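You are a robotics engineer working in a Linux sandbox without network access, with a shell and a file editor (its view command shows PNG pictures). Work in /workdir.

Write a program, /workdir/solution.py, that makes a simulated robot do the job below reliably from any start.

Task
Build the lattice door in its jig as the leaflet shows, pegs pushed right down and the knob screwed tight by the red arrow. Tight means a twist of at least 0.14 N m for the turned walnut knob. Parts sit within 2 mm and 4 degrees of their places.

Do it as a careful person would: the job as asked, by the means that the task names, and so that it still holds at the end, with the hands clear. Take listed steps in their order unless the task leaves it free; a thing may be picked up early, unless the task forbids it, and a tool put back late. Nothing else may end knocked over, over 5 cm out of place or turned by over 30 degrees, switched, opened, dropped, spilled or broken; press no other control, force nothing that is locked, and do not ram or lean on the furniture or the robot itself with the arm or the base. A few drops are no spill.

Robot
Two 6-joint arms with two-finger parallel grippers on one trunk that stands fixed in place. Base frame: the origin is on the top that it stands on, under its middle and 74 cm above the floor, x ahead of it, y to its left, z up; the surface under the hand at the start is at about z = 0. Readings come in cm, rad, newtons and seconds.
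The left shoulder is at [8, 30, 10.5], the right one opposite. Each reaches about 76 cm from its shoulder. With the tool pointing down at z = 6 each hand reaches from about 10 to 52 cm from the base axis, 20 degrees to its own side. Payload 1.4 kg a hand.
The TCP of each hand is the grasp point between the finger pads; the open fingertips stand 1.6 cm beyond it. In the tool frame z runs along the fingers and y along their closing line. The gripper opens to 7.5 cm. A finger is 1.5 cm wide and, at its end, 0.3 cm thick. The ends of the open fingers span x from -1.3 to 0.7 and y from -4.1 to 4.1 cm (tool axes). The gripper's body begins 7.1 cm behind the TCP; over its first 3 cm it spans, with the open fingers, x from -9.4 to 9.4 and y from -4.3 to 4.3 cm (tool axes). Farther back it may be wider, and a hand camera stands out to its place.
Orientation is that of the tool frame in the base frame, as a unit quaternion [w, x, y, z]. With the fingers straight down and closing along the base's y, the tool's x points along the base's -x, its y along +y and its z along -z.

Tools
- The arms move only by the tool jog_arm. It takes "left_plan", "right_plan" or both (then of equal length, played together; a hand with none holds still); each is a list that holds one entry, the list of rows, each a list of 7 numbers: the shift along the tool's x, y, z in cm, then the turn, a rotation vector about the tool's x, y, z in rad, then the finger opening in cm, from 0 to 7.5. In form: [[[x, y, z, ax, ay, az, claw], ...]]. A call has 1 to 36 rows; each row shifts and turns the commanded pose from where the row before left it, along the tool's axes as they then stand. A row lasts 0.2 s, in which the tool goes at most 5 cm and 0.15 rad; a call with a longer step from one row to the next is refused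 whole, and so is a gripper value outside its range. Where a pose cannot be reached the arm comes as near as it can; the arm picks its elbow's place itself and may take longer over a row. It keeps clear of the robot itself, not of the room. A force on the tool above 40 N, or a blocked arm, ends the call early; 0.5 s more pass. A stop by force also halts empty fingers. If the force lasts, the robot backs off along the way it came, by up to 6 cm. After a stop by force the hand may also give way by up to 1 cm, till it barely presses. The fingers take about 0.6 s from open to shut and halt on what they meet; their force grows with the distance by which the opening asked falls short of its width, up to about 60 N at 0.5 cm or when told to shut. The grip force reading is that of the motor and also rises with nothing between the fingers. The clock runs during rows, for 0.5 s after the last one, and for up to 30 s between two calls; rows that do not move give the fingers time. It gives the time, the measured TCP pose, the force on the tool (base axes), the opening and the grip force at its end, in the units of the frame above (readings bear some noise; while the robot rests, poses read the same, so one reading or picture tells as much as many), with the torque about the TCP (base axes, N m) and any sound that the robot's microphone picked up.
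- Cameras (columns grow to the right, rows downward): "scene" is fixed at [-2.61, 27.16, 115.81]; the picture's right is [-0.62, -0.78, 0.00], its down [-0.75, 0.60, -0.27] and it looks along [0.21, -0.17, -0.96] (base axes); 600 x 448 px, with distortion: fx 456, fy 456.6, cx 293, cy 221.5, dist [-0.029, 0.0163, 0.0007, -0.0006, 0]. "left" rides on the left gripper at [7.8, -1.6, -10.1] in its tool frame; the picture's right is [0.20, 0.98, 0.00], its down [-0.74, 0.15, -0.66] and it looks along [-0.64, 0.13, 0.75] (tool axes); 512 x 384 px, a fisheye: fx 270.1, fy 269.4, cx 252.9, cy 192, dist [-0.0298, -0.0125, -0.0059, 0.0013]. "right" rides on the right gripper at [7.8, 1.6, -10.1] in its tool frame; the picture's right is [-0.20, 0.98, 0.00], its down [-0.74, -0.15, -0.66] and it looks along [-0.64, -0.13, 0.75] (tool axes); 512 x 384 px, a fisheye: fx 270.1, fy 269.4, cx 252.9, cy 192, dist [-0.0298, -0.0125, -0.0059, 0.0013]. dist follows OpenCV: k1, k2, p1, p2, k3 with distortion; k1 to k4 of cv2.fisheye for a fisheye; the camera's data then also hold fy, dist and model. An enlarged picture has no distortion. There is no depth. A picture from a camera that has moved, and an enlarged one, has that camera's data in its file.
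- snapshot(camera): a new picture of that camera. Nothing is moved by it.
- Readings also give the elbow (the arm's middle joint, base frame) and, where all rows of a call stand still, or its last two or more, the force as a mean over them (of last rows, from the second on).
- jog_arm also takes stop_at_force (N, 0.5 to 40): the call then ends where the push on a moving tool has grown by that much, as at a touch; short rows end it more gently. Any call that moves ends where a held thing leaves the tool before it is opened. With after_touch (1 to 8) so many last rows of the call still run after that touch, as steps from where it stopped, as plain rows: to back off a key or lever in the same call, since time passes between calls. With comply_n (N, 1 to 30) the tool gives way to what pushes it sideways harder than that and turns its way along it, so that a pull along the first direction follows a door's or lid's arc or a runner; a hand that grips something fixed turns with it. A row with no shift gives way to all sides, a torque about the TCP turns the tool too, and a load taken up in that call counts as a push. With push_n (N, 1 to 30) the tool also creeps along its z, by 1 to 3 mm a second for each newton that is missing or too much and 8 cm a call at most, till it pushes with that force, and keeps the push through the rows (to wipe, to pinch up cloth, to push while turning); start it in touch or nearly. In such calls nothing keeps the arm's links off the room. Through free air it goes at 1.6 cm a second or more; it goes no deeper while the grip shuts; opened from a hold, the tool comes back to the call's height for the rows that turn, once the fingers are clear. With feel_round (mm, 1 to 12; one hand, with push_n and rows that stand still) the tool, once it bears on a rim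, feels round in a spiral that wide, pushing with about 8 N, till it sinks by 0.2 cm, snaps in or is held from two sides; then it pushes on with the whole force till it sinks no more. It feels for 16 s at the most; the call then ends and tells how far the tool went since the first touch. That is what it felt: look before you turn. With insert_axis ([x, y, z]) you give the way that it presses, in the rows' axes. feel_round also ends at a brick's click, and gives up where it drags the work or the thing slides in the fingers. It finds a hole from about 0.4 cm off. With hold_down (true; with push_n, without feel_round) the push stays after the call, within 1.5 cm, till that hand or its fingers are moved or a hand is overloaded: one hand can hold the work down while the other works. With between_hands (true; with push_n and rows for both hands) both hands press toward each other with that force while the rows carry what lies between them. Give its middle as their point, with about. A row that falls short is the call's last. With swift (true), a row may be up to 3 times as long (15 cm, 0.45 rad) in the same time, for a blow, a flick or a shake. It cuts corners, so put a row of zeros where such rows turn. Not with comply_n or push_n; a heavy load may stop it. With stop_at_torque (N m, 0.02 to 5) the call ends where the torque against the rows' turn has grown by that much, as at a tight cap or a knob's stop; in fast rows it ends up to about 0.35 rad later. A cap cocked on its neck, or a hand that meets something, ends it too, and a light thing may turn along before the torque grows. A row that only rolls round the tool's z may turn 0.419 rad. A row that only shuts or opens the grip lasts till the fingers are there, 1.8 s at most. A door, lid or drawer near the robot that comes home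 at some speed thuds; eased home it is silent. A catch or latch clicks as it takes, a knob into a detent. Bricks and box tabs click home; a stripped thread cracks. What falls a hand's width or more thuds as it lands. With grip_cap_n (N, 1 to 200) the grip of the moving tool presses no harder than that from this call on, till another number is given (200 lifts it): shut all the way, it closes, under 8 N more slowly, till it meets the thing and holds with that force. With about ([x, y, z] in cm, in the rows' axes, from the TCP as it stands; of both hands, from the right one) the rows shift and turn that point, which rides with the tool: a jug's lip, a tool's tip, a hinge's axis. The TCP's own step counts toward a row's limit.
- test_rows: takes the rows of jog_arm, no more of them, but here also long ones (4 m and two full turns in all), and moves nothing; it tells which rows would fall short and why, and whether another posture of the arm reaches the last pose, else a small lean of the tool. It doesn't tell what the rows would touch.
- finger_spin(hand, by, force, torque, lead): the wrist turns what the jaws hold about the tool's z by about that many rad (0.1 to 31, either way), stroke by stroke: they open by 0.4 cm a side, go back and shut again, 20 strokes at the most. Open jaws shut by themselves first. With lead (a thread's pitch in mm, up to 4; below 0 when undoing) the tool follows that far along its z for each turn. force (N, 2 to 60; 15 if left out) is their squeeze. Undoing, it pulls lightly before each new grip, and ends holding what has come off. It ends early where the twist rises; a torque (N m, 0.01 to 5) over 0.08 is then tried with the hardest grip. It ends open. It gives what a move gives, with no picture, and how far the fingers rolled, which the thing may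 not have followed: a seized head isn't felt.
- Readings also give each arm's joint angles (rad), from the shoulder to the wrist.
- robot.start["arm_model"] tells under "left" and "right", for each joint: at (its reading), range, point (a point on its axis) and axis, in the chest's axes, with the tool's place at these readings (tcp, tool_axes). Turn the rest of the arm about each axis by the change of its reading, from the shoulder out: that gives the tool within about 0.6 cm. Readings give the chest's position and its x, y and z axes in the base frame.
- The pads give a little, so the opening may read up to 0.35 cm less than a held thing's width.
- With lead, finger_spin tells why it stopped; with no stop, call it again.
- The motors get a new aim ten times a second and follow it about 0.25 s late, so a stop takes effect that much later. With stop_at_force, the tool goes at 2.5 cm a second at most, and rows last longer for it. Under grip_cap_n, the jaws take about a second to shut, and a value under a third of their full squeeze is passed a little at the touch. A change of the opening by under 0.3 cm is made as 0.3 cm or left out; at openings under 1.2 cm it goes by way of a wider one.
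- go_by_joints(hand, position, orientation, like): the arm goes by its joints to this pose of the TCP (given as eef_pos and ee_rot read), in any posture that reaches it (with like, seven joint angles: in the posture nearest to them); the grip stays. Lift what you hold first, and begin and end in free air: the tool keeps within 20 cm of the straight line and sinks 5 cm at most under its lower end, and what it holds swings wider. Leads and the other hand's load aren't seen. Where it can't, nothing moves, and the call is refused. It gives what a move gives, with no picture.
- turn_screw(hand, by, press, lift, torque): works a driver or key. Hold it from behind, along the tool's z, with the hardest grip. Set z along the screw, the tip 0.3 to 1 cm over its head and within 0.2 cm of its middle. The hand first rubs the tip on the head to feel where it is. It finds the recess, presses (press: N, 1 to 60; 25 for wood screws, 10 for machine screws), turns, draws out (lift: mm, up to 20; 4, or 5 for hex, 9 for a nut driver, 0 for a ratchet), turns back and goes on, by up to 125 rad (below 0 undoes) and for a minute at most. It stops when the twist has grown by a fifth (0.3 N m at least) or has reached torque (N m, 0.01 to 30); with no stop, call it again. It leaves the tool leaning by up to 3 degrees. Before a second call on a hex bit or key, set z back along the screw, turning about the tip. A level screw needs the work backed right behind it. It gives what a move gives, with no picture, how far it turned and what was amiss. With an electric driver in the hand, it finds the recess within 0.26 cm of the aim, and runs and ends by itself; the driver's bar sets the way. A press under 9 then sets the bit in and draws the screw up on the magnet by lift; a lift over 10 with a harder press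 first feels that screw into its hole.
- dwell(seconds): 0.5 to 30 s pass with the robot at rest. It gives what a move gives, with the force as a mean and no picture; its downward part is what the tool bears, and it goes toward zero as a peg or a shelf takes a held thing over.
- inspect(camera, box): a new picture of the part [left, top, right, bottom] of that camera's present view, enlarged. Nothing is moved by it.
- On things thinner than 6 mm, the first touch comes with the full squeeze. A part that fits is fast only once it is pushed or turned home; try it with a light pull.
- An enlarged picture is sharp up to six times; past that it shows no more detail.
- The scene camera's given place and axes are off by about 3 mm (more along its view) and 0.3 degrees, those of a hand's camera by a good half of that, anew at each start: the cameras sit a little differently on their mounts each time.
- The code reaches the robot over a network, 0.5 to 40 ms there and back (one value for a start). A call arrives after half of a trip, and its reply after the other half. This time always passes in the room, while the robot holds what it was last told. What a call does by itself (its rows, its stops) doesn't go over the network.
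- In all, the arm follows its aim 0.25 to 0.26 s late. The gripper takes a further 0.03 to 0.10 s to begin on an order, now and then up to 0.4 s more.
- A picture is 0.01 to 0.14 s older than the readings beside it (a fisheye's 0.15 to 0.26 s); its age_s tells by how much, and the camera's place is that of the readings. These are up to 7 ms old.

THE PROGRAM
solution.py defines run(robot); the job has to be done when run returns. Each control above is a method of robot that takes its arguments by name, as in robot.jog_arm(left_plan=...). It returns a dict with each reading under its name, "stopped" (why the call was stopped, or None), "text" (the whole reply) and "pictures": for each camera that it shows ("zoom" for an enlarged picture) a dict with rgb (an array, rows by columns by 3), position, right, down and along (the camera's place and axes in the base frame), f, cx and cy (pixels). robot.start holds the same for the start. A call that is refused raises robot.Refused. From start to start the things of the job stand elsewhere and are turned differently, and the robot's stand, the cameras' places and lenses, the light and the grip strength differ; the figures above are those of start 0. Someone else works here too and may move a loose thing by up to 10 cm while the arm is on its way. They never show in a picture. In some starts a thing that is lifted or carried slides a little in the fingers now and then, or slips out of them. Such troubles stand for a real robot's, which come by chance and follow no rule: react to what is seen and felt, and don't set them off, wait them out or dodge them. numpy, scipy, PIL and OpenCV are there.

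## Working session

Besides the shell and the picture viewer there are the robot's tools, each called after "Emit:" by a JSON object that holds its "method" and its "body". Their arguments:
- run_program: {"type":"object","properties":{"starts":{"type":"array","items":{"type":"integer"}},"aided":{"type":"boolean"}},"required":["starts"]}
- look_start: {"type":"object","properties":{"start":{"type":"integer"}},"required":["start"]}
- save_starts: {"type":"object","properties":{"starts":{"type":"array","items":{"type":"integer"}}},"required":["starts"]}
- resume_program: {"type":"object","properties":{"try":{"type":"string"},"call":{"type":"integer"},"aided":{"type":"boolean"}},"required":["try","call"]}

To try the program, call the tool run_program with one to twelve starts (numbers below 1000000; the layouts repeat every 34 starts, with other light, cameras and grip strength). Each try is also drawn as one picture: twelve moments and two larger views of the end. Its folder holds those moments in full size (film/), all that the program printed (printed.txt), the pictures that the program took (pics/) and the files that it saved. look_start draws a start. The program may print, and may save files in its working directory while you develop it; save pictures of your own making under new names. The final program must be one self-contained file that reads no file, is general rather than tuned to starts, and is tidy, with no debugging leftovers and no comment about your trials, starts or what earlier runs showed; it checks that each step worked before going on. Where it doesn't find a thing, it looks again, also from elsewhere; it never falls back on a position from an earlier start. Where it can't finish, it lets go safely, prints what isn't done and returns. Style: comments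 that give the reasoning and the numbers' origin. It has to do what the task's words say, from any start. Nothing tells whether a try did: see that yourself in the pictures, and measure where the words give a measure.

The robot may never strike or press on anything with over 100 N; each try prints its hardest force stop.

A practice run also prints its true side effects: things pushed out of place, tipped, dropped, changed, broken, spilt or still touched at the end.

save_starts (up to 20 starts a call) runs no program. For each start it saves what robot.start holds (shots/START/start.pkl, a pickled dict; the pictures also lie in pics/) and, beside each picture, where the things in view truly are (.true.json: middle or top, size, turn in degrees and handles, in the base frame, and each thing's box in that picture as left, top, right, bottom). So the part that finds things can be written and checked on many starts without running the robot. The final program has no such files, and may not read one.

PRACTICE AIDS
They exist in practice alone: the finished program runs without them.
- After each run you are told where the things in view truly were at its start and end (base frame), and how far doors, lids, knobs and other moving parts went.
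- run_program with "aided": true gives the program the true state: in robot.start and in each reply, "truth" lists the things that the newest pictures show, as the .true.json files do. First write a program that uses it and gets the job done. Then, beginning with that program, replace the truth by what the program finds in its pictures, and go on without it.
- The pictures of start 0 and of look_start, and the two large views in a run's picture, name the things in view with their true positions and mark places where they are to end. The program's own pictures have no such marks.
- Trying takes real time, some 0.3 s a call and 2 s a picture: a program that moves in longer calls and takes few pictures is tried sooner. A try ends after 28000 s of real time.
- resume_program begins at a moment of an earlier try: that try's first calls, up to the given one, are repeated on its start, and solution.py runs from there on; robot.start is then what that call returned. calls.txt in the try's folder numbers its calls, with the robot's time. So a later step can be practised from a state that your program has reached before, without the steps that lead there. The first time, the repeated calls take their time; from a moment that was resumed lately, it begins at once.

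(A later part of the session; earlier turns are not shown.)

```bash
cd /workdir && cat parts/15_things.py | sed -n 1,140p
```

```text
# ------------------------------------------------------------------------------- the jig and the parts
# All sizes were measured in enlarged pictures of the things themselves.

BOARD = 1.2  # the jig's board, on which the door lies
STOP_X, STOP_Y = 9.935, 12.435  # inner faces of the jig's corner stops
ARROW = [(-10.3, 0, BOARD), (-12.11, 1.21, BOARD), (-12.11, -1.21, BOARD), (-10.3, 0, BOARD)]
CORNERS = list(itertools.product((-1, 1), repeat=2))
STUD = np.array([0, -0.2, 1.2])  # the middle of the knob's stud, which stands a little outward on its stile


def jig_shape():
    blocks = [box((-12.5, 12.5), (-15, 15), (0, BOARD), PLY),
              box((-6.936, 6.936), (-9.44, 9.44), (BOARD, BOARD + 0.39), BLUE)]
    for a, b in CORNERS:
        for xs, ys in (((-3.99, 0.856), (0, 0.856)), ((0, 0.856), (-3.99, 0))):
            blocks.append(box(a * np.add(STOP_X, xs), b * np.add(STOP_Y, ys), (BOARD, BOARD + 0.54), BEECH))
    return Shape(blocks, [ARROW] + [ring(a * 11.41, b * 13.92, BOARD, 0.4) for a, b in CORNERS], spacing=0.53)


def teeth(half_length, notches, width):
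    """The stretches of a part's length that are left between its notches."""
    ends = [-half_length] + [x + side * width / 2 for x in notches for side in (-1, 1)] + [half_length]
    return list(zip(ends[::2], ends[1::2]))


def member_shape(half_length, lap_side, notches, studded=False, d=(2.635, 1.3, 0.8, 0.56, 0.6, 0.43, 1.3, 0.3, 0.4)):
    """A stile (its end laps below, lap_side -1) or a rail (laps above), with blind notches toward +y."""
    lap, half_width, half_height, notch, deep, hole, inset, stud, floor = d
    shoulder, back = half_length - lap, half_width - deep
    width, height = (-half_width, half_width), (-half_height, half_height)
    blocks = [box((-shoulder, shoulder), (-half_width, back), height, CHERRY),
              box((-shoulder, shoulder), (back, half_width), (-half_height, -floor), CHERRY)]
    blocks += [box(xs, (back, half_width), (-floor, half_height), CHERRY) for xs in teeth(shoulder, notches, notch)]
    blocks += [box((end * shoulder, end * half_length), width, (0, lap_side * half_height), CHERRY) for end in (-1, 1)]
    if studded:
        blocks.append(lathe([(stud, half_height), (stud, 1.5), (stud - 0.1, 1.6)], BRASS, STUD))
    top = max(0, lap_side * half_height)
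    return Shape(blocks, [ring(end * (half_length - inset), 0, top, hole) for end in (-1, 1)])


def bar_shape(half_length, notch_side, notches, d=(0.25, 0.6, 0.56, -0.02)):
    """A lattice bar, halved from above (notch_side 1) or from below (-1) where the other bars cross it."""
    half_width, half_height, notch, floor = d
    width = (-half_width, half_width)
    blocks = [box((-half_length, half_length), width, (notch_side * floor, -notch_side * half_height), MAPLE)]
    blocks += [box(xs, width, (notch_side * floor, notch_side * half_height), MAPLE)
               for xs in teeth(half_length, notches, notch)]
    return Shape(blocks)


def brace_shape(d=(3.15, 0.2, 0.6, 0.2)):
    """A corner brace, both ends pointed at a right angle."""
    half_length, half_width, half_height, point = d
    return Shape([Block([(a * (half_length - point * abs(b)), b * half_width, c * half_height)
                         for a, c in CORNERS for b in (-1, 0, 1)], WALNUT)], spacing=0.2)


def peg_shape(d=(0.4, 1.4, 0.1, 0.14)):
    radius, half, ease, rise = d
    return Shape([lathe([(radius - ease, -half), (radius, rise - half), (radius, half - rise), (radius - ease, half)],
                        WALNUT)], spacing=0.15)


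def knob_shape():
    return Shape([lathe([(0.91, -1.25), (0.91, -0.98), (0.7, -0.34)], WALNUT),
                  lathe([(0.7, -0.34), (1.4, 0.2), (1.4, 1.07), (1.28, 1.25)], WALNUT)], spacing=0.2)


def tray_shape(d=(11.16, 13.46, 0.9, -2.6, 10.52, 1.2, 1.92, 1.22, 6.6, 3.59, 6.8, 0.66, 0.58, 0.44)):
    """The parts board with its block for pegs and its low combs."""
    x, y, top, near, far, side, high, comb, long, inner, outer, slot, slit, hole = d
    blocks = [box((-x, x), (-y, y), (0, top), PLY), box((near, far), (-12 - side, -12 + side), (top, high), BEECH)]
    for rows, middle, spans in (((long,), 6, teeth(7.2, (-6, -3, 0, 3, 6), slot)),
                                ((inner, outer), -6.1, teeth(2.8, (-1.6, 1.6), slit))):
        blocks += [box((a * row - 0.5, a * row + 0.5), np.add(middle, ys), (top, comb), BEECH)
                   for row in rows for a in (-1, 1) for ys in spans]
    return Shape(blocks, [ring(at, -12, high, hole) for at in (-1, 2.3, 5.6, 8.9)], spacing=0.53)


JIG, TRAY = jig_shape(), tray_shape()

DOWN = np.diag([-1.0, 1, -1])  # the tool's axes with the fingers straight down
TIP_CORNERS = np.array([(0.7, 0, 1.6), (-0.45, 0, 1.6)])
# The tool's pose in a part's frame, and the width between the pads. A grip that comes askew squares the part up
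# as it shuts, and so turns into another grip (after).
Grip = collections.namedtuple("Grip", "cost tool width after", defaults=(None,))
LEANS = np.arange(-0.8, 0.61, 0.2)  # below 0 the camera goes down; beyond these, it or the palm meets the bench


def fingers_at(lean, x, floor, flip=0):
    """The tool pointing down but for a lean, its lowest tip corner at the floor and its pads' middle over x."""
    axes = rot(flip * math.pi * Z) @ DOWN @ rot(lean * Y)
    corners, pad = TIP_CORNERS @ axes.T, axes @ (0, 0, 1.1)
    return pose((x - pad[0], -pad[1], floor - corners[:, 2].min()), axes)


class Kind:
    """A kind of part: its shape, the poses in which it looks the same (twins), and the ways to hold it, each
    of which stands for its twins too. A long part lies along its x and a round one along its z; +z is up in
    the door."""

    def __init__(self, name, shape, half, turns=1, reversible=False):
        self.name, self.shape, self.half = name, shape, np.array(half)
        self.material, self.round = shape.blocks[0].material, turns > 2
        self.twins = np.array([turned(2 * math.pi * k / turns * Z) @ turned(end * math.pi * X)
                               for k in range(turns) for end in range(1 + reversible)])
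        faces, flips = range(2 if reversible else 4), range(3 - turns)
        # The ways in which it can lie along a heading. On its side, the knob's slim foot sinks by 0.33 rad.
        if self.round:
            rests = [turned(angle * Y) for angle in ((0, math.pi / 2) if reversible else (0, 1.24, -1.24, math.pi))]
        else:
            rests = [turned(flip * math.pi * Z) @ turned(face * math.pi / 2 * X) for flip in flips for face in faces]
        corners = np.vstack([block.corners for block in shape.blocks if block.material != BRASS])
        self.rests = [shifted(rest, -apply(rest, corners)[:, 2].min() * Z) for rest in rests]
        grips = self.round_grips() if self.round else self.long_grips(faces, flips)
        self.grips = sorted(grips, key=lambda grip: grip.cost)
        self.last_resorts = [] if self.round else list(self.awkward_grips(faces, flips))
        r = self.half.min()
        self.spheres = np.array([(*place, r) for place in itertools.product(
            *(np.linspace(r - h, h - r, math.ceil((h - r) / max(r, 0.4) / 0.7) + 1) for h in self.half))])

    def section(self, face):
        """With this face up: the turn that brings it there, the half width and height, and the height for the
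        fingertips, which stay 0.2 cm above the underside if they can."""
        width, height = self.half[1:][::-1 if face % 2 else 1]
        floor = max(0.2 - height, height - 1.05) if height > 0.3 else 0.03 - height
        return turned(face * math.pi / 2 * X), width, height, floor

    def long_grips(self, faces, flips):
        """Across any face, anywhere short of the ends."""
        shares = np.linspace(-0.7, 0.7, 13 if self.half[0] > 5 else 7)
        for face, flip, share, lean in itertools.product(faces, flips, shares, LEANS):
            turn, width, _, floor = self.section(face)
            # The camera sees only what lies ahead of the fingers, so it is better to have a little more there.
            cost = 3 * abs(lean) + 3 * abs(share + 0.1 * (2 * flip - 1))
            yield Grip(cost, turn @ fingers_at(lean, share * self.half[0], floor, flip), 2 * width)

    def awkward_grips(self, faces, flips):
        """For a part that lies far off or close beside something, and only to bring it elsewhere: a bar by its very
        end, a brace from end to end, or any part with the hand canted about it, one fingertip near the ground."""
```

```bash
cd /workdir && cat src/e65.py | head -40; cat src/e50.py | head -40; grep -n "def slot_pose" -A22 parts/*.py; grep -n "^STEPS" -B8 -A12 parts/15_things.py; grep -n "def match" -A50 parts/20_vision.py
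```

```text
exec(open('/workdir/src/ed.py').read())
between('00_head.py','def wrap(angle):',None,'')
sub('10_shapes.py','''        self.radius = np.linalg.norm(corners, axis=1).max()
''','')
sub('90_job.py','''def persist(bench, action, *arguments, tries=4):
    """Do something, and after any trouble, clear the hands and do it anew."""
''','''def persist(bench, action, *arguments, tries=4):
    """Do something, and after any trouble, be it a refused call or sums that a bad picture has thrown out, clear
    the hands and do it anew."""
''')
sub('90_job.py','''        except (Trouble, bench.robot.Refused) as trouble:
            log("TROUBLE", trouble)  #DBG
''','''        except Exception:
            log("TROUBLE", sys.exc_info()[1], *(["BUG", __import__("traceback").format_exc()] if sys.exc_info()[0] is not Trouble else []))  #DBG
''')
sub('90_job.py','''    except (Trouble, robot.Refused) as trouble:
        left =''','''    except Exception as trouble:
        left =''')
sub('90_job.py','''    except (Trouble, robot.Refused) as trouble:
        print(f"The arms''','''    except Exception as trouble:
        print(f"The arms''')
sub('90_job.py','''        VIEWS.clear()  #DBG
''','''        VIEWS.clear()  #DBG
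        if max(arm.reply["time_s"] for arm in bench.arms) > PATIENCE:
            raise Trouble("it all takes far too long")
''')
sub('90_job.py','''def on_jig(bench, thing):''','''PATIENCE = 5400  # seconds; the 17 parts take about two minutes each


def on_jig(bench, thing):''')
exec(open('/workdir/src/ed.py').read())
# 1 tray
sub('50_survey.py','''        if fit.score > 0.15:
            bench.tray = level(fit.motion @ end)
''','''        if fit.score > 0.15:
            bench.tray = level(fit.motion @ end)
            pin_tray(bench)


def pin_tray(bench):
    """Fingers have to get in between the jig and the tray, so the one is measured from the other in a single look."""
    boards = [(JIG, bench.jig), (TRAY, bench.tray)]
    middles = [where[:3, 3] for _, where in boards]
    arm = nearer_arm(bench, np.mean(middles, axis=0))
    if any(bench.go_to_one(arm, bench.vantages(arm, middles, distance)) for distance in (32, 38, 44)):
        views = [bench.view(arm, apply(where, shape.rows[:, :3])) for shape, where in boards]
        unsure = spread(inv(arm.tool) @ bench.tray, [0.4, 0.4, 0.01, 1e-3, 1e-3, 0.02])
        fit = arm.locate(views, boards[:1], bench.parts()) and arm.locate(views, boards[1:], bench.parts(), unsure)
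        if fit:
            bench.tray = level(fit.motion @ bench.tray)
        log("pinned", fit and "%.2f" % fit.score, deg(untwist(inv(bench.jig) @ bench.tray)))  #DBG
''')
sub('40_bench.py','''    def room(self, arm, without=None, parked=False):''','''    def parts(self):
        """All the parts, as they block a view."""
        return [(thing.kind.shape, thing.pose, 0.1) for thing in (*self.loose, *self.placed.values())]

    def failures(self, place, within):
        """The poses in which a hand has failed near a place."""
        return [tool for at, tool in self.misses if np.linalg.norm(at - place) < within]

    def room(self, arm, without=None, parked=False):''')
sub('50_survey.py','''arm.locate([view], landmarks, [(t.kind.shape, t.pose, 0.1) for t in (*bench.loose, *bench.placed.values())])''','''arm.locate([view], landmarks, bench.parts())''')
# 2 refusals
sub('30_arm.py','''            self.aim, self.astray = self.read, True
        return reply''','''            self.aim, self.astray = self.read, True
        if "robot's body" in reply["text"]:
            self.refusals.append(self.q)
        return reply''')
sub('30_arm.py','''    def objection(self, postures):''','''    def objection(self, postures, opening):''')
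sub('30_arm.py','''        rows = [untwist(inv(a) @ b).tolist() + [self.opening] for a, b in zip([self.aim] + aims, aims)]
parts/70_plan.py:9:def slot_pose(bench, slot):
parts/70_plan.py-10-    """Where a part has to go so as to meet the earlier parts as they lie: a least-squares shift and turn."""
parts/70_plan.py-11-    rows, values = list(np.diag([0.05, 0.05, 0.5])), [0, 0, 0]
parts/70_plan.py-12-    for guide, x, y, axes in slot.guides:
parts/70_plan.py-13-        point = np.array([x, y, BOARD + 1.2])
parts/70_plan.py-14-        moved = apply(inv(bench.jig) @ bench.placed[guide].pose @ inv(guide.pose), point) - point
parts/70_plan.py-15-        lever = np.cross(Z, point - slot.pose[:3, 3])
parts/70_plan.py-16-        for k in map("xy".index, axes):
parts/70_plan.py-17-            rows.append([k == 0, k == 1, lever[k]])
parts/70_plan.py-18-            values.append(moved[k])
parts/70_plan.py-19-    x, y, turn = np.linalg.lstsq(np.array(rows, float), values, rcond=None)[0]
parts/70_plan.py-20-    return bench.jig @ pose(slot.pose[:3, 3] + (x, y, 0), rot(turn * Z) @ slot.pose[:3, :3])
parts/70_plan.py-21-
parts/70_plan.py-22-
parts/70_plan.py-23-def crowding(room, tool, opening, margin):
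parts/70_plan.py-24-    """What it costs that a hand lacks this margin beside its fingers, and a little below them."""
parts/70_plan.py-25-    return 10 * max(-room.clearance(carried(tool, hand_spheres(opening)) + [0, 0, 0.25, margin]) - 0.03, 0)
parts/70_plan.py-26-
parts/70_plan.py-27-
parts/70_plan.py-28-def wariness(bench, tool, failed):
parts/70_plan.py-29-    """After setbacks, chance has a say, and poses like those that have failed cost more, so that the same mistake
parts/70_plan.py-30-    is not made again and again."""
parts/70_plan.py-31-    likeness = (math.exp(-np.sum(np.divide(gap(tool, old), (2, 0.3)) ** 2)) for old in failed)
206-    braces = [Slot(BRACE, a * 5, b * 7.5, 1.0, -a * b / 4,
207-                   [(longs[a], a * 2.75, b * 9.75, "x"), (rails[b], a * 2.75, b * 9.75, "y"),
208-                    (stiles[a], a * 7.25, b * 5.25, "x"), (shorts[b], a * 7.25, b * 5.25, "y")]) for a, b in CORNERS]
209-    knob = Slot(KNOB, STUD[1] - 8.55, 0, 2.85, 0, [(stiles[-1], -8.55, 0, "xy")])
210-    return [[stiles[-1]], [stiles[1]], list(rails.values()), pegs, list(longs.values()), list(shorts.values()),
211-            braces, [knob]]
212-
213-
214:STEPS = leaflet()
215-
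213:def match(views, bodies, frame, doubt, others=()):
214-    """Find the common motion of the bodies, each a (shape, pose), that lays their edges on those in the
215-    views. doubt holds the standard deviations (or the covariance) of that motion's twist in the given frame."""
216-    prior = np.diag(np.square(doubt)) if np.ndim(doubt) == 1 else doubt
217-    rng, total, window, result = np.random.default_rng(0), np.eye(4), prior, Fit(np.eye(4))
218-    settled = 0
219-    for _ in range(7):
220-        motion = frame @ total @ inv(frame)
221-        moved = [(shape, motion @ where) for shape, where in bodies]
222-        traces = [t for t in (Trace(view, moved, frame @ total, others) for view in views) if len(t.weight)]
223-        if sum(len(t.weight) for t in traces) < 6:
224-            return Fit(np.eye(4))
225-        slide = np.vstack([t.slide for t in traces])
226-        scatter = np.percentile(np.sqrt(np.sum(slide @ window * slide, axis=1)), 85)
227-        stride, mean = max(1.0, scatter / 5), -untwist(total)
228-        reach = 4 if settled else int(np.clip(3 * scatter / stride + 2, 5, 15))
229-        for trace in traces:
230-            trace.read(stride, reach)
231-        six = np.zeros(6)
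232-        if not settled:
233-            six = search(slide / stride, np.vstack([t.response for t in traces]),
234-                         np.concatenate([t.weight for t in traces]), mean if window is prior else six, window, rng)
235-        if stride > 1:
236-            # What is left to search is about a stride across the edges, and no more than before along them.
237-            left = np.linalg.inv(slide.T @ slide / len(slide) / (0.9 * stride) ** 2 + np.linalg.inv(window))
238-            total, window = total @ twist(six), (left + left.T) / 2
239-            continue
240-        six, covariance, agreed, weight = polish(traces, reach, mean, prior, six)
241-        total = total @ twist(six)
242-        result = Fit(frame @ total @ inv(frame), covariance, agreed / weight, weight, traces)
243-        settled += 1
244-        if np.abs(slide @ six).max() < 1.0 or settled > 2:
245-            break
246-        window = 0.01 * window if scatter > 0.5 else window
247-    return result
248-
249-
```

```bash
cd /workdir && cat parts/30_arm.py
```

```text
# ---------------------------------------------------------------------------------------------- the arms

# Joint ranges and link lengths are those of robot.start["arm_model"], for an arm that stands straight up.
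LOW = np.array([-2.58, -1.536, 0.035, -1.536, -1.536, -2.059])
HIGH = np.array([2.58, 2.059, 3.054, 1.536, 1.536, 2.059])
UPPER_ARM, FOREARM, FOREARM_BEND, WRIST = 26.4, math.hypot(6, 24.5), math.atan2(6, 24.5), 7.4
HAND = np.array([4.4, 0, 16.63])
STIFFNESS = np.array([80, 80, 80, 10, 10, 10])  # N m for each rad between a joint's aim and its reading
FOLDED = np.array([0, -0.5, 2.05, 1.4, 0, 0])  # the hand drawn in, 16 cm above the bench


def forward(base, q):
    """The tool's pose at these joint angles, and the place and the axis of each joint."""
    out, side = np.array([math.cos(q[0]), math.sin(q[0]), 0]), np.array([-math.sin(q[0]), math.cos(q[0]), 0])
    pitches = np.array([q[1], q[1] + q[2] - FOREARM_BEND, q[1] + q[2] + q[3]])
    links = np.outer(np.sin(pitches), out) + np.outer(np.cos(pitches), Z)
    places = np.cumsum([base, 2 * out, UPPER_ARM * links[0], FOREARM * links[1], WRIST * links[2], 0 * Z], axis=0)
    front = math.cos(pitches[2]) * out - math.sin(pitches[2]) * Z
    axes = np.column_stack([front, side, links[2]]) @ rot(q[4] * X) @ rot(q[5] * Z)
    return pose(places[5] + axes @ HAND, axes), places, np.array([Z, side, side, side, front, axes[:, 2]])


def inverse(base, tool):
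    """The joint angles for a pose of the tool, whatever their ranges; None beyond the links' reach."""
    x, y, z = (tool[:3, 3] - tool[:3, :3] @ HAND - base).tolist()
    (ax, bx, cx), (ay, by, cy), (_, _, cz) = tool[:3, :3].tolist()
    turn = math.atan2(y, x)
    c, s = math.cos(turn), math.sin(turn)
    pitch = math.atan2(c * cx + s * cy, cz) % (2 * math.pi)
    r, z = math.hypot(x, y) - 2 - WRIST * math.sin(pitch), z - WRIST * math.cos(pitch)
    cosine = (r * r + z * z - UPPER_ARM ** 2 - FOREARM ** 2) / (2 * UPPER_ARM * FOREARM)
    if abs(cosine) > 1:
        return None
    bend = math.acos(cosine)
    shoulder = math.atan2(r, z) - math.atan2(FOREARM * math.sin(bend), UPPER_ARM + FOREARM * cosine)
    elbow = bend + FOREARM_BEND
    return np.array([turn, shoulder, elbow, pitch - shoulder - elbow, math.asin(min(1, max(-1, s * cx - c * cy))),
                     math.atan2(c * ay - s * ax, c * by - s * bx)])


def folded(q):
    return np.array([q[0], *FOLDED[1:5], q[5]])


def lifted(q, by):
    return q - by * np.eye(6)[1]


def slack(q):
    """How far joint angles are from the ends of their ranges, or the elbow from stretched (0.1 for each cm)."""
    if q is None:
        return -1.0
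    return min((q - LOW).min(), (HIGH - q).min(), 5.16 * (math.cos(0.08) - math.cos((q[2] - FOREARM_BEND) / 2)))


# Sections of a finger from its tip up: z, back x, front x, and its inner and outer y from the pad's plane.
FINGER = np.array([(1.6, -0.39, 0.7, 0, 0.29), (-1.0, -3.16, 0.66, 0.064, 0.77),
                   (-3.5, -5.8, 0.75, 0.15, 1.8), (-5.3, -9.6, 0.8, 0.3, 2.7), (-7.0, -9.6, 0.8, 0.3, 2.7)])


def finger_shape(side, pieces, spacing):
    return Shape([Block([(x, side * y, z) for z, *xs, inner, outer in FINGER[k:k + 2] for x in xs
                         for y in (inner, outer)], BLACK) for k in range(pieces)], spacing=spacing)


def finger_spheres():
    spheres = []
    for z in (1.45, 1.05, 0.55, -0.05, -0.8, -1.7, -2.8, -4.2, -6.0):
        back, front, inner, outer = (np.interp(-z, -FINGER[:, 0], FINGER[:, k]) for k in range(1, 5))
        r = (outer - inner) / 2
        count = math.ceil((front - back) / max(0.45, 1.8 * r))
        spheres += [(x, inner + r, z, r) for x in np.linspace(back + r, front - r, count)]
    return np.array(spheres)


FINGER_SPHERES = finger_spheres()
FINGER_TIPS = {side: finger_shape(side, 1, 0.2) for side in (1, -1)}
FINGERS = {side: finger_shape(side, 4, 50) for side in (1, -1)}
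# The plate that carries the fingers, the motor behind it, and the camera on its stick, all with some room.
PALM_SPHERES = np.array([(x, y, -7.5, 1.7) for x in np.linspace(-8.5, -0.4, 5) for y in np.linspace(-3.2, 3.2, 4)]
                        + [(-4.4, 0, z, 3.7) for z in (-10.5, -13.5, -16.5)] + [(-8.5, 0, -9.8, 2)]
                        + [(x, 0, -11.5, 1.7) for x in (0, 2, 4, 6)] + [(8.5, y, -10.8, 2.1) for y in (-1.7, 1.7)])
PALM = Shape([box((-9.8, 0.9), (-4.5, 4.5), (-8.7, -6.2), BLACK), box((-7.6, -1.2), (-3.2, 3.2), (-22, -8.7), BLACK)],
             spacing=50)


def link_spheres(places, axes):
    """Spheres along the upper arm, the forearm, which starts 6 cm above the elbow, and the wrist with its motor."""
    _, shoulder, elbow, wrist, hand, _ = places
    knee = elbow + 6 * unit(rot((FOREARM_BEND - math.pi / 2) * axes[1]) @ (wrist - elbow))
    centres = [np.linspace(shoulder, elbow, 6)[3:], np.linspace(knee, wrist, 7), hand, hand - 5.5 * axes[4]]
    return np.column_stack([np.vstack(centres), [5.5, 5.5, 6] + [5] * 7 + [4.5, 4.2]])


# What makes the true pose differ from the readings, with standard deviations: offsets of the six joints,
# their sag under the hand's weight, their backlash, a shift of the base, a twist of the tool on its wrist,
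# and a last twist for what all these miss, which holds only nearby. The sag is always downward.
ERRORS = np.array([0.04, 0.012, 0.015, 0.035, 0.03, 0.04] + [0.005] * 6 + [0.0008] * 6 + [2, 2, 0.7]
                  + [0.1] * 3 + [0.003] * 3 + [0.09] * 3 + [0.004] * 3)
LAG = np.array([0.5, 0.5, 0.8, 0.02, 0.02, 0.02])  # the most by which friction keeps the tool from its aim
SAG = np.array([0] * 7 + [-0.004, -0.004, -0.005, -0.003] + [0] * 22)


class Trouble(Exception):
    """A step did not work out; the job looks again and tries anew."""


def reading_pose(reply, name):
    return pose(reply[name + "_eef_pos"], Rotation.from_quat(np.roll(reply[name + "_ee_rot"], -1)).as_matrix())


def camera_pose(picture):
    axes = np.column_stack([picture["right"], picture["down"], picture["along"]])
    return pose(picture["position"], Rotation.from_matrix(axes).as_matrix())


def carried(where, spheres):
    return np.column_stack([apply(where, spheres[:, :3]), spheres[:, 3]])


def raised(tool, by):
    """The tool drawn back along its pads, as steeply as can be."""
    return shifted(tool, by * unit(Z - tool[2, 1] * tool[:3, 1]))


def hand_spheres(opening):
    finger = FINGER_SPHERES + [0, opening / 2, 0, 0]
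    return np.vstack([finger, finger * [1, -1, 1, 1], PALM_SPHERES])


class Arm:
    """One arm: what it was told, what it reads, and a Kalman filter's belief of where it truly is.
    While it holds a part, load is the part's kind and hold its pose in the tool's frame."""

    def __init__(self, robot, name):
        self.robot, self.name, self.side = robot, name, 1 if name == "left" else -1
        self.base = np.array([6, 30 * self.side, 10.5])
        self.errors, self.covariance = SAG.copy(), np.diag(ERRORS ** 2)
        self.read = self.aim = reading_pose(robot.start, name)
        self.q, self.flank, self.lag = inverse(self.base, self.read), np.zeros(6), np.zeros(6)
        self.opening = self.width = min(robot.start[name + "_width"], 7.5)
        self.lens = robot.start["pictures"][name]
        self.mount = self.given_mount = inv(self.read) @ camera_pose(self.lens)
        self.palette, self.reply = Palette(), robot.start
        self.load = self.hold = None
        self.astray = False  # whether its aim may differ from the robot's
        self.verdicts, self.refusals = {}, []  # what test_rows said of postures near the robot's body

    # ---- where the arm truly is

    def model(self, q):
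        """The tool's true pose at these readings, and how its twist depends on the errors."""
        tool, places, axes = forward(self.base, q)
        levers = np.cross(axes, apply(tool, (-4, 0, -9)) - places)[:, 2] / [30, 30, 30, 10, 10, 10]
        bends = np.hstack([np.eye(6), np.diag(levers), np.diag(self.flank)])
        joints, base, fixed, local = np.split(self.errors, [18, 21, 27])
        tool, places, axes = forward(self.base + base, q + bends @ joints)
        tool = tool @ twist(fixed + local)
        back = np.kron(np.eye(2), tool[:3, :3].T)
        moves = back @ np.hstack([np.cross(axes, tool[:3, 3] - places), axes]).T
        return tool, np.hstack([moves @ bends, back[:, :3], np.eye(6), np.eye(6)])

    @property
    def tool(self):
        return self.model(self.q)[0]

    @property
    def foot(self):
        return self.base + self.errors[18:21]

    def reach(self, goal, spare=0.06):
        """Roughly the readings for a true pose, if the joints have that much to spare there; else None."""
        q = inverse(self.foot, goal)
        return None if q is None or slack(q - self.errors[:6]) < spare else q - self.errors[:6]

    def aim_for(self, goal):
        """The reading at which the tool is truly at the goal, or as near as a joint at its limit allows."""
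        q = self.reach(goal, -0.05)
        for _ in range(2):
            if slack(q) > -0.05:
                q = inverse(self.base, forward(self.base, q)[0] @ inv(self.model(q)[0]) @ goal)
        if slack(q) <= -0.05:
            raise Trouble(f"the {self.name} hand cannot reach its goal")
        return forward(self.base, np.clip(q, LOW + 0.005, HIGH - 0.005))[0]

    def note(self, read):
        """Take in a new reading; the local error fades with the way that the tool has gone."""
        distance, angle = gap(read, self.read)
        keep = np.ones(len(ERRORS))
        keep[-6:] = math.exp(-(distance + 20 * angle) / 12)
        self.errors = self.errors * keep
        self.covariance = self.covariance * np.outer(keep, keep) + np.diag(ERRORS ** 2 * (1 - keep ** 2))
        q = inverse(self.base, read)
        if q is not None:
            self.flank = np.clip(self.flank + (q - self.q) / 0.003, -1, 1)
            self.q = q
        self.read = read

    def correct(self, motion, noise):
        """Correct the belief by the motion that takes known things to where they seem to be. noise is the
        covariance of that motion in the tool's frame. Returns what is left of the motion."""
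        tool, slope = self.model(self.q)
        gain = self.covariance @ slope.T @ np.linalg.inv(slope @ self.covariance @ slope.T + noise)
        self.errors = self.errors + gain @ untwist(inv(tool) @ inv(motion) @ tool)
        self.covariance = self.covariance - gain @ slope @ self.covariance
        self.covariance = (self.covariance + self.covariance.T) / 2
        return self.tool @ inv(tool) @ motion

    def locate(self, views, bodies, others=(), unsure=0):
        """Correct the belief from views, all taken here, of bodies whose places are known, or known but for
        the covariance unsure (in the tool's frame). The fit's motion is what is left for the bodies."""
        tool, slope = self.model(self.q)
        prior = slope @ self.covariance @ slope.T + unsure
        fit = match(views, bodies, tool, 2 * prior + np.diag([0.05] * 3 + [0.002] * 3) ** 2, others)
        if not fit.sound:
            return None
        fit.motion = self.correct(fit.motion, unsure + fit.covariance + np.diag([0.003] * 3 + [0.0002] * 3) ** 2)
        for view in views:
            view.camera, view.blockers[:3] = self.tool @ self.mount, self.bodies()
        return fit

    def spheres(self, q, opening=None, loaded=True):
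        """Spheres that fill the arm and its load at these readings."""
        tool, places, axes = forward(self.foot, q + self.errors[:6])
        spheres = [carried(tool, hand_spheres(self.width if opening is None else opening)), link_spheres(places, axes)]
        if loaded and self.load:
            spheres.append(carried(tool @ self.hold, self.load.spheres))
        return np.vstack(spheres)

    def trunk(self, q):
        """Spheres along the base and the upper arm, as they block the arm's own view."""
        places = forward(self.foot, q + self.errors[:6])[1]
        centres = np.vstack([self.foot - np.outer((8.5, 5.5, 2.5), Z), np.linspace(places[1], places[2], 8)])
        return np.column_stack([centres, [4.2] * 3 + [5, 5] + [4.4] * 5 + [6]])

    def bodies(self):
        """The hand as it blocks a view."""
        tool = self.tool
        return [(FINGERS[side], tool @ pose(side * self.width / 2 * Y), 0.12) for side in (1, -1)] + [(PALM, tool, 0.5)]

    # ---- moving

    def took(self, reply):
        """Take in a call's reply. Where the call ended early or fell short, the aim is about where the tool is."""
        self.reply, self.width = reply, reply[self.name + "_width"]
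        self.note(reading_pose(reply, self.name))
        if reply["stopped"]: log("  STOP", self.name, reply["stopped"][:200])  #DBG
        if "out of reach" in reply["text"]: log("  SHORT", self.name, self.q, reply["text"].split("out of reach")[1].splitlines()[0][34:160])  #DBG
        if reply["stopped"] or "out of reach" in reply["text"]:
            self.aim, self.astray = self.read, True
        if "robot's body" in reply["text"]:
            self.refusals.append(self.q)
        return reply

    def check(self, reply):
        if self.took(reply)["stopped"]:
            raise Trouble(f"the {self.name} arm was stopped: {reply['stopped']}")
        if self.load and self.width < 0.15:
            raise Trouble(f"the {self.load.name} has slipped out")

    def play(self, aims=(), opening=None, rest=1, **options):
        """Send one row for each aim, and then rows that stand still."""
        self.opening = float(np.clip(self.opening if opening is None else opening, 0, 7.5))
        aims = list(aims)
        aims += [aims[-1] if aims else self.aim] * rest
        for first in range(0, len(aims), 36):
            some = aims[first:first + 36]
            rows = [untwist(inv(a) @ b).tolist() + [self.opening] for a, b in zip([self.aim] + some, some)]
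            reply = self.robot.jog_arm(**{self.name + "_plan": [rows]}, **options)
            self.aim = some[-1]
            self.check(reply)

    def move(self, goal, step=1.0):
        """Take the tool to a true pose along a straight line, a step (cm) in each row."""
        self.play(line(self.aim, self.aim_for(goal), step))

    def rise(self, by):
        """Draw the tool out; at the end of its reach, nearer to the base as well, or else by the shoulder."""
        goal, inward = raised(self.tool, by), unit((self.foot - self.tool[:3, 3]) * [1, 1, 0])
        ways = (shifted(goal, k * inward) for k in sorted(np.arange(-6, 6.1, 0.5), key=abs))
        way = next((way for way in ways if self.reach(way, 0.02) is not None), None)
        self.move(self.model(lifted(self.q, by / 30))[0] if way is None else way)

    def glide(self, goals, pushes=None, **options):
        """Go through true poses, a row for each, with the aim ahead of the tool by the lag of the joints. Each
        may have a push (a point of the tool, a force), for which the joints are wound up like springs."""
        aims = [pose(aim[:3, 3] + self.lag[:3], rot(self.lag[3:]) @ aim[:3, :3]) for aim in map(self.aim_for, goals)]
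        for k, (point, force) in enumerate(pushes or ()):
            q = inverse(self.base, aims[k])
            if q is not None:
                _, places, axes = forward(self.base, q)
                torques = np.cross(axes, apply(aims[k], point) - places) @ force / 100
                aims[k] = forward(self.base, q + torques / STIFFNESS)[0]
        self.play(line(self.aim, aims[0], 0.6) + aims[1:], **options)

    def steer(self, goal, gain=0.6):
        """Go to a true pose nearby, and learn a share of the lag. The joints stick and slip by a millimetre, so
        to make up for all of each miss would only scatter the tool more."""
        self.glide([goal])
        lag = np.append(self.aim[:3, 3] - self.read[:3, 3], rotvec(self.aim[:3, :3] @ self.read[:3, :3].T))
        self.lag += gain * (np.clip(lag, -LAG, LAG) - self.lag)

    def settle(self, goal, within, tries):
        for _ in range(tries):
            if np.abs(untwist(inv(self.tool) @ goal) * [1, 1, 1, 8, 8, 8]).max() > within:
                self.steer(goal)

    def objection(self, postures, opening):
        """What the robot, which keeps its own distance from itself, has against going through these postures."""
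        ways = [np.linspace(a, b, 1 + 36 // (len(postures) - 1))[1:] for a, b in zip(postures, postures[1:])]
        aims = [forward(self.base, q)[0] for q in np.vstack(ways)]
        rows = [untwist(inv(a) @ b).tolist() + [opening] for a, b in zip([self.aim] + aims, aims)]
        try:
            text = self.robot.test_rows(**{self.name + "_plan": [rows]})["text"]
        except self.robot.Refused as refusal:
            return str(refusal)
        return text if "short" in text else ""

    def allowed(self, q):
        """Whether the robot lets the hand come straight down so near to its body, and then 1 cm nearer. It never
        minds beyond 22 cm from the axis of the arm's base or of the pole between the arms."""
        tool, key = forward(self.base, q)[0], tuple(np.round(q / 0.02))
        hand = apply(tool, [(0, 0, 0), (-4.4, 0, -10)])
        way = min(np.vstack([(axis - hand) * [1, 1, 0] for axis in (self.base, -2 * X)]), key=np.linalg.norm)
        if any(np.abs(q - refused).max() < 0.1 for refused in self.refusals):
            return False
        if key not in self.verdicts and np.linalg.norm(way) < 22:
            postures = (inverse(self.base, goal) for goal in (raised(tool, 5), tool, shifted(tool, unit(way))))
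            postures = [self.q, folded(q)] + [posture for posture in postures if slack(posture) > 0]
            self.verdicts[key] = "body" not in self.objection(postures, 5.0)
        return self.verdicts.get(key, True)

    def swing(self, postures, opening=None):
        """Go through these joint angles at up to 4 cm or 0.135 rad in a row, easing in and out."""
        fine = np.vstack([np.linspace(a, b, 12)[:-1] for a, b in zip(postures, postures[1:])] + [postures[-1]])
        tools = [forward(self.base, q)[0] for q in fine]
        steps = [np.max(np.divide(gap(a, b), (4, 0.135))) for a, b in zip(tools, tools[1:])]
        way = np.cumsum([0] + steps) + 1e-9 * np.arange(len(fine))
        speeds = np.minimum(1, 0.35 * np.arange(1, math.ceil(way[-1]) + 3))
        marks = np.cumsum(speeds * speeds[::-1])
        marks *= way[-1] / marks[-1]
        self.lag = np.zeros(6)
        self.play((forward(self.base, [np.interp(mark, way, q) for q in fine.T])[0] for mark in marks), opening)
        # Rows are relative, so each one that ends early shifts the robot's aim from ours for good. A move by
        # joints to the same pose, being absolute, puts that right. Friction alone leaves up to 0.6 cm and 0.015 rad.
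        if self.astray or max(np.divide(gap(tools[-1], self.read), (0.7, 0.018))) > 1:
            log("  SYNC", self.name, self.astray, deg(untwist(inv(tools[-1]) @ self.read)))  #DBG
            reply = self.robot.go_by_joints(
                hand=self.name, position=tools[-1][:3, 3].tolist(), like=np.insert(postures[-1], 2, 0).tolist(),
                orientation=np.roll(Rotation.from_matrix(tools[-1][:3, :3]).as_quat(), 1).tolist())
            self.aim, self.astray = tools[-1], False
            self.check(reply)

    # ---- seeing

    def look(self, points=None):
        """An enlarged picture that takes in these points, as far as the lens allows, or else a wide one."""
        flat = np.array([[-0.95, -1.55], [0.95, 0.35]])
        if points is not None:
            local = apply(inv(self.tool @ self.mount), points)
            flat = np.clip(local[:, :2] / np.maximum(local[:, 2:], 1), [-1.1, -1.7], [1.1, 0.6])
        middle = np.maximum((flat.min(axis=0) + flat.max(axis=0)) / 2, -0.82)
        half = max(np.abs(flat - middle).max(), 0.14)
        # The enlargement is a square about the box, so a flat box gives its middle and its width.
        ends = middle + [[-half, 0], [half, 0]]
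        radius = np.linalg.norm(ends, axis=1, keepdims=True)
        bent = np.polyval([*self.lens["dist"][::-1], 1], np.arctan(radius) ** 2) * np.arctan(radius)
        pixels = ends / (radius + 1e-9) * bent * self.lens["f"] + [self.lens["cx"], self.lens["cy"]]
        height, width = self.lens["rgb"].shape[:2]
        (left, right), row = np.clip(pixels[:, 0], 0, width), float(np.clip(pixels[:, 1].mean(), 0, height - 2))
        reply = self.robot.inspect(camera=self.name, box=[float(left), row, float(right), row + 2])
        picture = reply["pictures"]["zoom"]
        self.note(camera_pose(picture) @ inv(self.given_mount))
        return View(picture, self.tool @ self.mount, self.palette, self.bodies())

    def find_mount(self):
        """Learn how the camera sits on the hand from the outlines of the open fingertips."""
        view = self.look(apply(self.tool, [(0, side * 5.2, z) for side in (1, -1) for z in (-1, 2)]))
        tool, view.blockers = self.tool, []
        tips = [(FINGER_TIPS[side], tool @ pose(side * self.width / 2 * Y)) for side in (1, -1)]
        fit = match([view], tips, tool, [0.2] * 3 + [0.003] * 3)
        dump("mount", view, fit)  #DBG
        if fit.score > 0.12:
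            self.mount = inv(tool) @ inv(fit.motion) @ tool @ self.mount
        log(self.name, "mount %.2f" % fit.score, deg(untwist(self.mount @ inv(self.given_mount))))  #DBG
        return fit.score > 0.12
```

```bash
cd /workdir && sed -n 936,948p runs/045_start34/calls.txt; cat parts/40_bench.py | sed -n 1,217p
```

```text
936 676.4 s inspect
937 676.4 s inspect
938 676.6 s test_rows
939 680.5 s jog_arm
940 680.5 s inspect
941 680.6 s inspect
942 680.6 s inspect
943 680.6 s inspect
944 681.0 s test_rows
945 681.0 s test_rows
946 681.0 s test_rows
947 687.9 s jog_arm
948 688.0 s test_rows
# --------------------------------------------------------------------------------------------- the bench

# The bench's top about the jig, which is screwed to its middle. Walls stand behind its far and left edges.
BENCH_X, BENCH_Y = (-37, 39), (-59, 59)


class Thing:
    """A part that has been seen, and the evidence with which it was made out."""

    def __init__(self, kind, where, evidence=0.0):
        self.kind, self.pose, self.evidence = kind, where, evidence

    @property
    def place(self):
        return self.pose[:3, 3]

    def boxes(self):
        stud = [(self.pose @ pose(STUD), (0.3, 0.3, 0.4))] if self.kind is STUDDED else []
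        return [(self.pose, self.kind.half)] + stud


def block_boxes(shape, where):
    return [(where @ pose((b.corners.max(axis=0) + b.corners.min(axis=0)) / 2), np.ptp(b.corners, axis=0) / 2)
            for b in shape.blocks]


def distance_between(spheres, others):
    return (cdist(spheres[:, :3], others[:, :3]) - spheres[:, 3:] - others[:, 3]).min()


class Room:
    """Boxes, each a (pose, half sizes), and spheres that an arm has to keep off."""

    def __init__(self, boxes, spheres=np.zeros((0, 4))):
        self.back = np.array([inv(where)[:3] for where, _ in boxes], np.float32)
        self.halves, self.spheres = np.array([half for _, half in boxes], np.float32)[..., None], spheres

    def clearance(self, spheres):
        local = np.abs(self.back[..., :3] @ spheres[:, :3].T.astype(np.float32) + self.back[..., 3:]) - self.halves
        distance = np.sqrt(np.sum(np.maximum(local, 0) ** 2, axis=1)) + np.minimum(local.max(axis=1), 0)
        least = (distance - spheres[:, 3]).min()
        if len(self.spheres):
            least = min(least, distance_between(self.spheres, spheres))
        return float(least)

    def heights(self, points):
        """The height of the boxes' tops over these points, each box taken as if it were level."""
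        heights = np.zeros(len(points))
        for back, half in zip(self.back, self.halves[..., 0]):
            middle, up = -back[:, :3].T @ back[:, 3], np.abs(back[:, 2])
            near = np.flatnonzero(np.abs(points[:, :2] - middle[:2]).max(axis=1) < np.linalg.norm(half))
            local = (points[near, :2] - middle[:2]) @ back[:, :2].T
            near = near[np.all((np.abs(local) <= half) | (up > 0.7), axis=1)]
            heights[near] = np.maximum(heights[near], middle[2] + up @ half)
        return heights


def framing(arm, tool, points):
    """What it costs to have these points low in the picture, where the fingers are, or beyond its rim."""
    local = apply(inv(tool @ arm.mount), points)
    flat = local[:, :2] / local[:, 2:]
    return 0.6 * flat[:, 1].mean() + 3 * np.maximum(np.abs(flat - (0, -0.8)) - (0.85, 0.6), 0).max()


class Bench:
    """What is known to stand where, and the ways of the arms among it."""

    def __init__(self, robot):
        self.robot, self.arms = robot, [Arm(robot, "right"), Arm(robot, "left")]
        self.jig = self.tray = self.leaflet = None
        self.loose, self.placed = [], {}
        self.hints, self.surveys = [], 0  # places that need another look, and how often all was looked over
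        self.misses = []  # the place and the tool's pose wherever taking or putting down has failed
        self.setbacks = 0  # troubles since the last part went in
        self.rng = np.random.default_rng(0)

    def other(self, arm):
        return self.arms[arm is self.arms[0]]

    def fixtures(self, combs=True):
        """The boxes of all that a loose part may rest on."""
        boxes = [(pose(-5 * Z), (300, 300, 5))]
        if self.jig is not None:
            boxes += block_boxes(JIG, self.jig)
        if self.tray is not None:
            boxes += block_boxes(TRAY, self.tray)[:None if combs else 2]
        return boxes + [b for thing in self.placed.values() for b in thing.boxes()]

    def bodies(self, margin):
        """What is fixed or built in, as it blocks a view."""
        shapes = [(JIG, self.jig)] + [(thing.kind.shape, thing.pose) for thing in self.placed.values()]
        return [(shape, where, margin) for shape, where in shapes + [(TRAY, self.tray)] if where is not None]

    def parts(self):
        """All the parts, as they block a view."""
        return [(thing.kind.shape, thing.pose, 0.1) for thing in (*self.loose, *self.placed.values())]

    def failures(self, place, within):
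        """The poses in which a hand has failed near a place."""
        return [tool for at, tool in self.misses if np.linalg.norm(at - place) < within]

    def room(self, arm, without=None, parked=False):
        """All that this arm has to keep off, but for one thing; the other arm as it stands, or once parked."""
        boxes = self.fixtures() + [b for thing in self.loose if thing is not without for b in thing.boxes()]
        feet = [a.foot * [1, 1, 0] for a in self.arms]
        for foot in feet:
            boxes += [(pose(foot), (4.4, 4.4, 16)), (pose(foot), (4, 10.5, 0.7))]
        pole = pose(np.mean(feet, axis=0) - [8, 1, 0])  # it stands between the arms on a round foot and slants back
        boxes += [(pole, (5.3, 5.3, 5)), (shifted(pole, -1.5 * X), (5, 4.5, 60))]
        if self.jig is None:
            boxes += [(pose(100 * X), (50, 300, 35)), (pose(89 * Y), (300, 50, 300))]  # keep near the middle
        else:
            boxes += [(self.jig @ pose((BENCH_X[1] + 52) * X), (50, 300, 300)),
                      (self.jig @ pose((BENCH_Y[1] + 51.5) * Y), (300, 50, 300))]
            # Till the leaflet is found, it may be anywhere behind the jig.
            boxes.append(self.leaflet or (self.jig @ pose((37, 5, 0)), (20, 40, 35)))
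        other = self.other(arm)
        return Room(boxes, other.spheres(self.home(other) if parked else other.q) + [0, 0, 0, 0.5])

    def route(self, arm, end, room):
        """Postures from here to the end between which the way is free: straight, lifted or drawn in, or else
        along two trees of random postures that are grown from both ends till they meet."""
        start = inverse(arm.base, arm.aim)
        needed = min(1.2, *(room.clearance(arm.spheres(q)) - 0.3 for q in (start, end)))

        def free(a, b):
            count = math.ceil(np.abs(b - a) @ [45, 45, 35, 20, 20, 12] / 2.5) + 1
            return all(room.clearance(arm.spheres(q)) > needed for q in np.linspace(a, b, count))

        def candidates():
            yield from [[]] + [[lifted((start + end) / 2, by)] for by in (0.1, 0.25)]
            yield from ([lifted(start, by), lifted(end, by)] for by in (0.12, 0.3))
            yield from ([folded(start)], [folded(end)], [folded(start), folded(end)])
            yield [lifted(start, 0.2), folded(start), folded(end), lifted(end, 0.2)]
            trees = [[start]], [[end]]
            for _ in range(250):
                via = self.rng.dirichlet((1, 1, 1)) @ [start, end, folded(start)]
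                via += self.rng.normal(0, [0.4, 0.25, 0.25, 0.2, 0.2, 0.5])
                ways = [min(tree, key=lambda way: np.abs(way[-1] - via).sum()) for tree in trees]
                joined = [slack(via) > 0.1 and free(via, way[-1]) for way in ways]
                if all(joined):
                    log("  RRT", arm.name, _, len(ways[0]), len(ways[1]))  #DBG
                    yield ways[0][1:] + [via] + ways[1][:0:-1]
                else:
                    for tree, way in itertools.compress(zip(trees, ways), joined):
                        tree.append(way + [via])

        ways = ([start, *way, end] for way in candidates())
        for postures in itertools.islice((way for way in ways if all(map(free, way, way[1:]))), 16):
            objection = arm.objection(postures, arm.opening)
            if not objection:
                return postures
            log("  OBJECTION", len(postures), objection[:150])  #DBG
            if "no clear posture" in objection:
                arm.refusals += [end] * ("body" in objection)
                break
        raise Trouble(f"there is no free way for the {arm.name} arm")

    def travel(self, arm, goal, opening=None):
        """Take the tool through free air to a true pose, with the other arm out of the way."""
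        self.park(self.other(arm))
        arm.swing(self.route(arm, inverse(arm.base, arm.aim_for(goal)), self.room(arm)), opening)

    def home(self, arm):
        """Folded, and turned outward if the jig lies on this arm's side, where there is room for that."""
        outward = self.jig is not None and arm.side * self.jig[1, 3] > 0
        return FOLDED + outward * arm.side * 0.8 * np.eye(6)[0]

    def park(self, arm):
        if np.abs(arm.q - self.home(arm)).max() > 0.1:
            arm.swing(self.route(arm, self.home(arm), self.room(arm)))

    def vantages(self, arm, points, distance, side=Z):
        """Poses of the tool, with their postures, in which the camera has some points about that far off.
        Views from near the given side that have all points clear of the hand and the arm come first."""
        found, points = [], np.reshape(points, (-1, 3))
        for yaw, lean, cant, row in itertools.product(np.arange(12) * math.pi / 6, np.arange(-0.4, 0.81, 0.2),
                                                      (-0.5, -0.25, 0, 0.25, 0.5), (-0.65, -0.35)):
            sight = arm.mount[:3, :3] @ unit(np.array([0, row, 1]))
            axes = rot(yaw * Z) @ DOWN @ rot(-lean * Y) @ rot(cant * X)
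            tool = pose(points.mean(axis=0) - axes @ (arm.mount[:3, 3] + distance * sight), axes)
            q = arm.reach(tool, 0.1) if tool[2, 3] > 7 else None
            if q is not None:
                cost = 2 * math.acos(min(1.0, -side @ axes @ sight)) + 0.12 * np.abs(q - arm.q).sum()
                cost += framing(arm, tool, points)
                if np.linalg.norm(points - arm.foot, axis=1).min() < 25:
                    cost += 4 * shaded(apply(tool, arm.mount[:3, 3]), points, arm.trunk(q)).mean()
                found.append((cost, tool, q))
        return [entry[1:] for entry in sorted(found, key=lambda entry: entry[0])]

    def go_to_one(self, arm, choices, shun=None):
        """Go to the first of these vantages that is free: with the other arm parked, or else clear of the spheres
        through which it is going to move."""
        if shun is None:
            self.park(self.other(arm))
        room = self.room(arm)
        for tool, q in choices:
            spheres = arm.spheres(q)
            if room.clearance(spheres) > 2 and (shun is None or distance_between(spheres, shun) > 3.5):
                try:
                    postures = self.route(arm, inverse(arm.base, arm.aim_for(tool)), room)
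                except Trouble:
                    continue
                arm.swing(postures)
                return True
        return False

    def view(self, arm, points=None):
        """A picture in which the arms count as blocking."""
        view, other = arm.look(points), self.other(arm)
        balls = other.spheres(other.q, loaded=False)
        view.balls = np.vstack([balls[balls[:, 3] > 1.5] + [0, 0, 0, 0.5], other.trunk(other.q), arm.trunk(arm.q)])
        view.blockers += other.bodies()
        keep_view(arm, view)  #DBG
        return view
```

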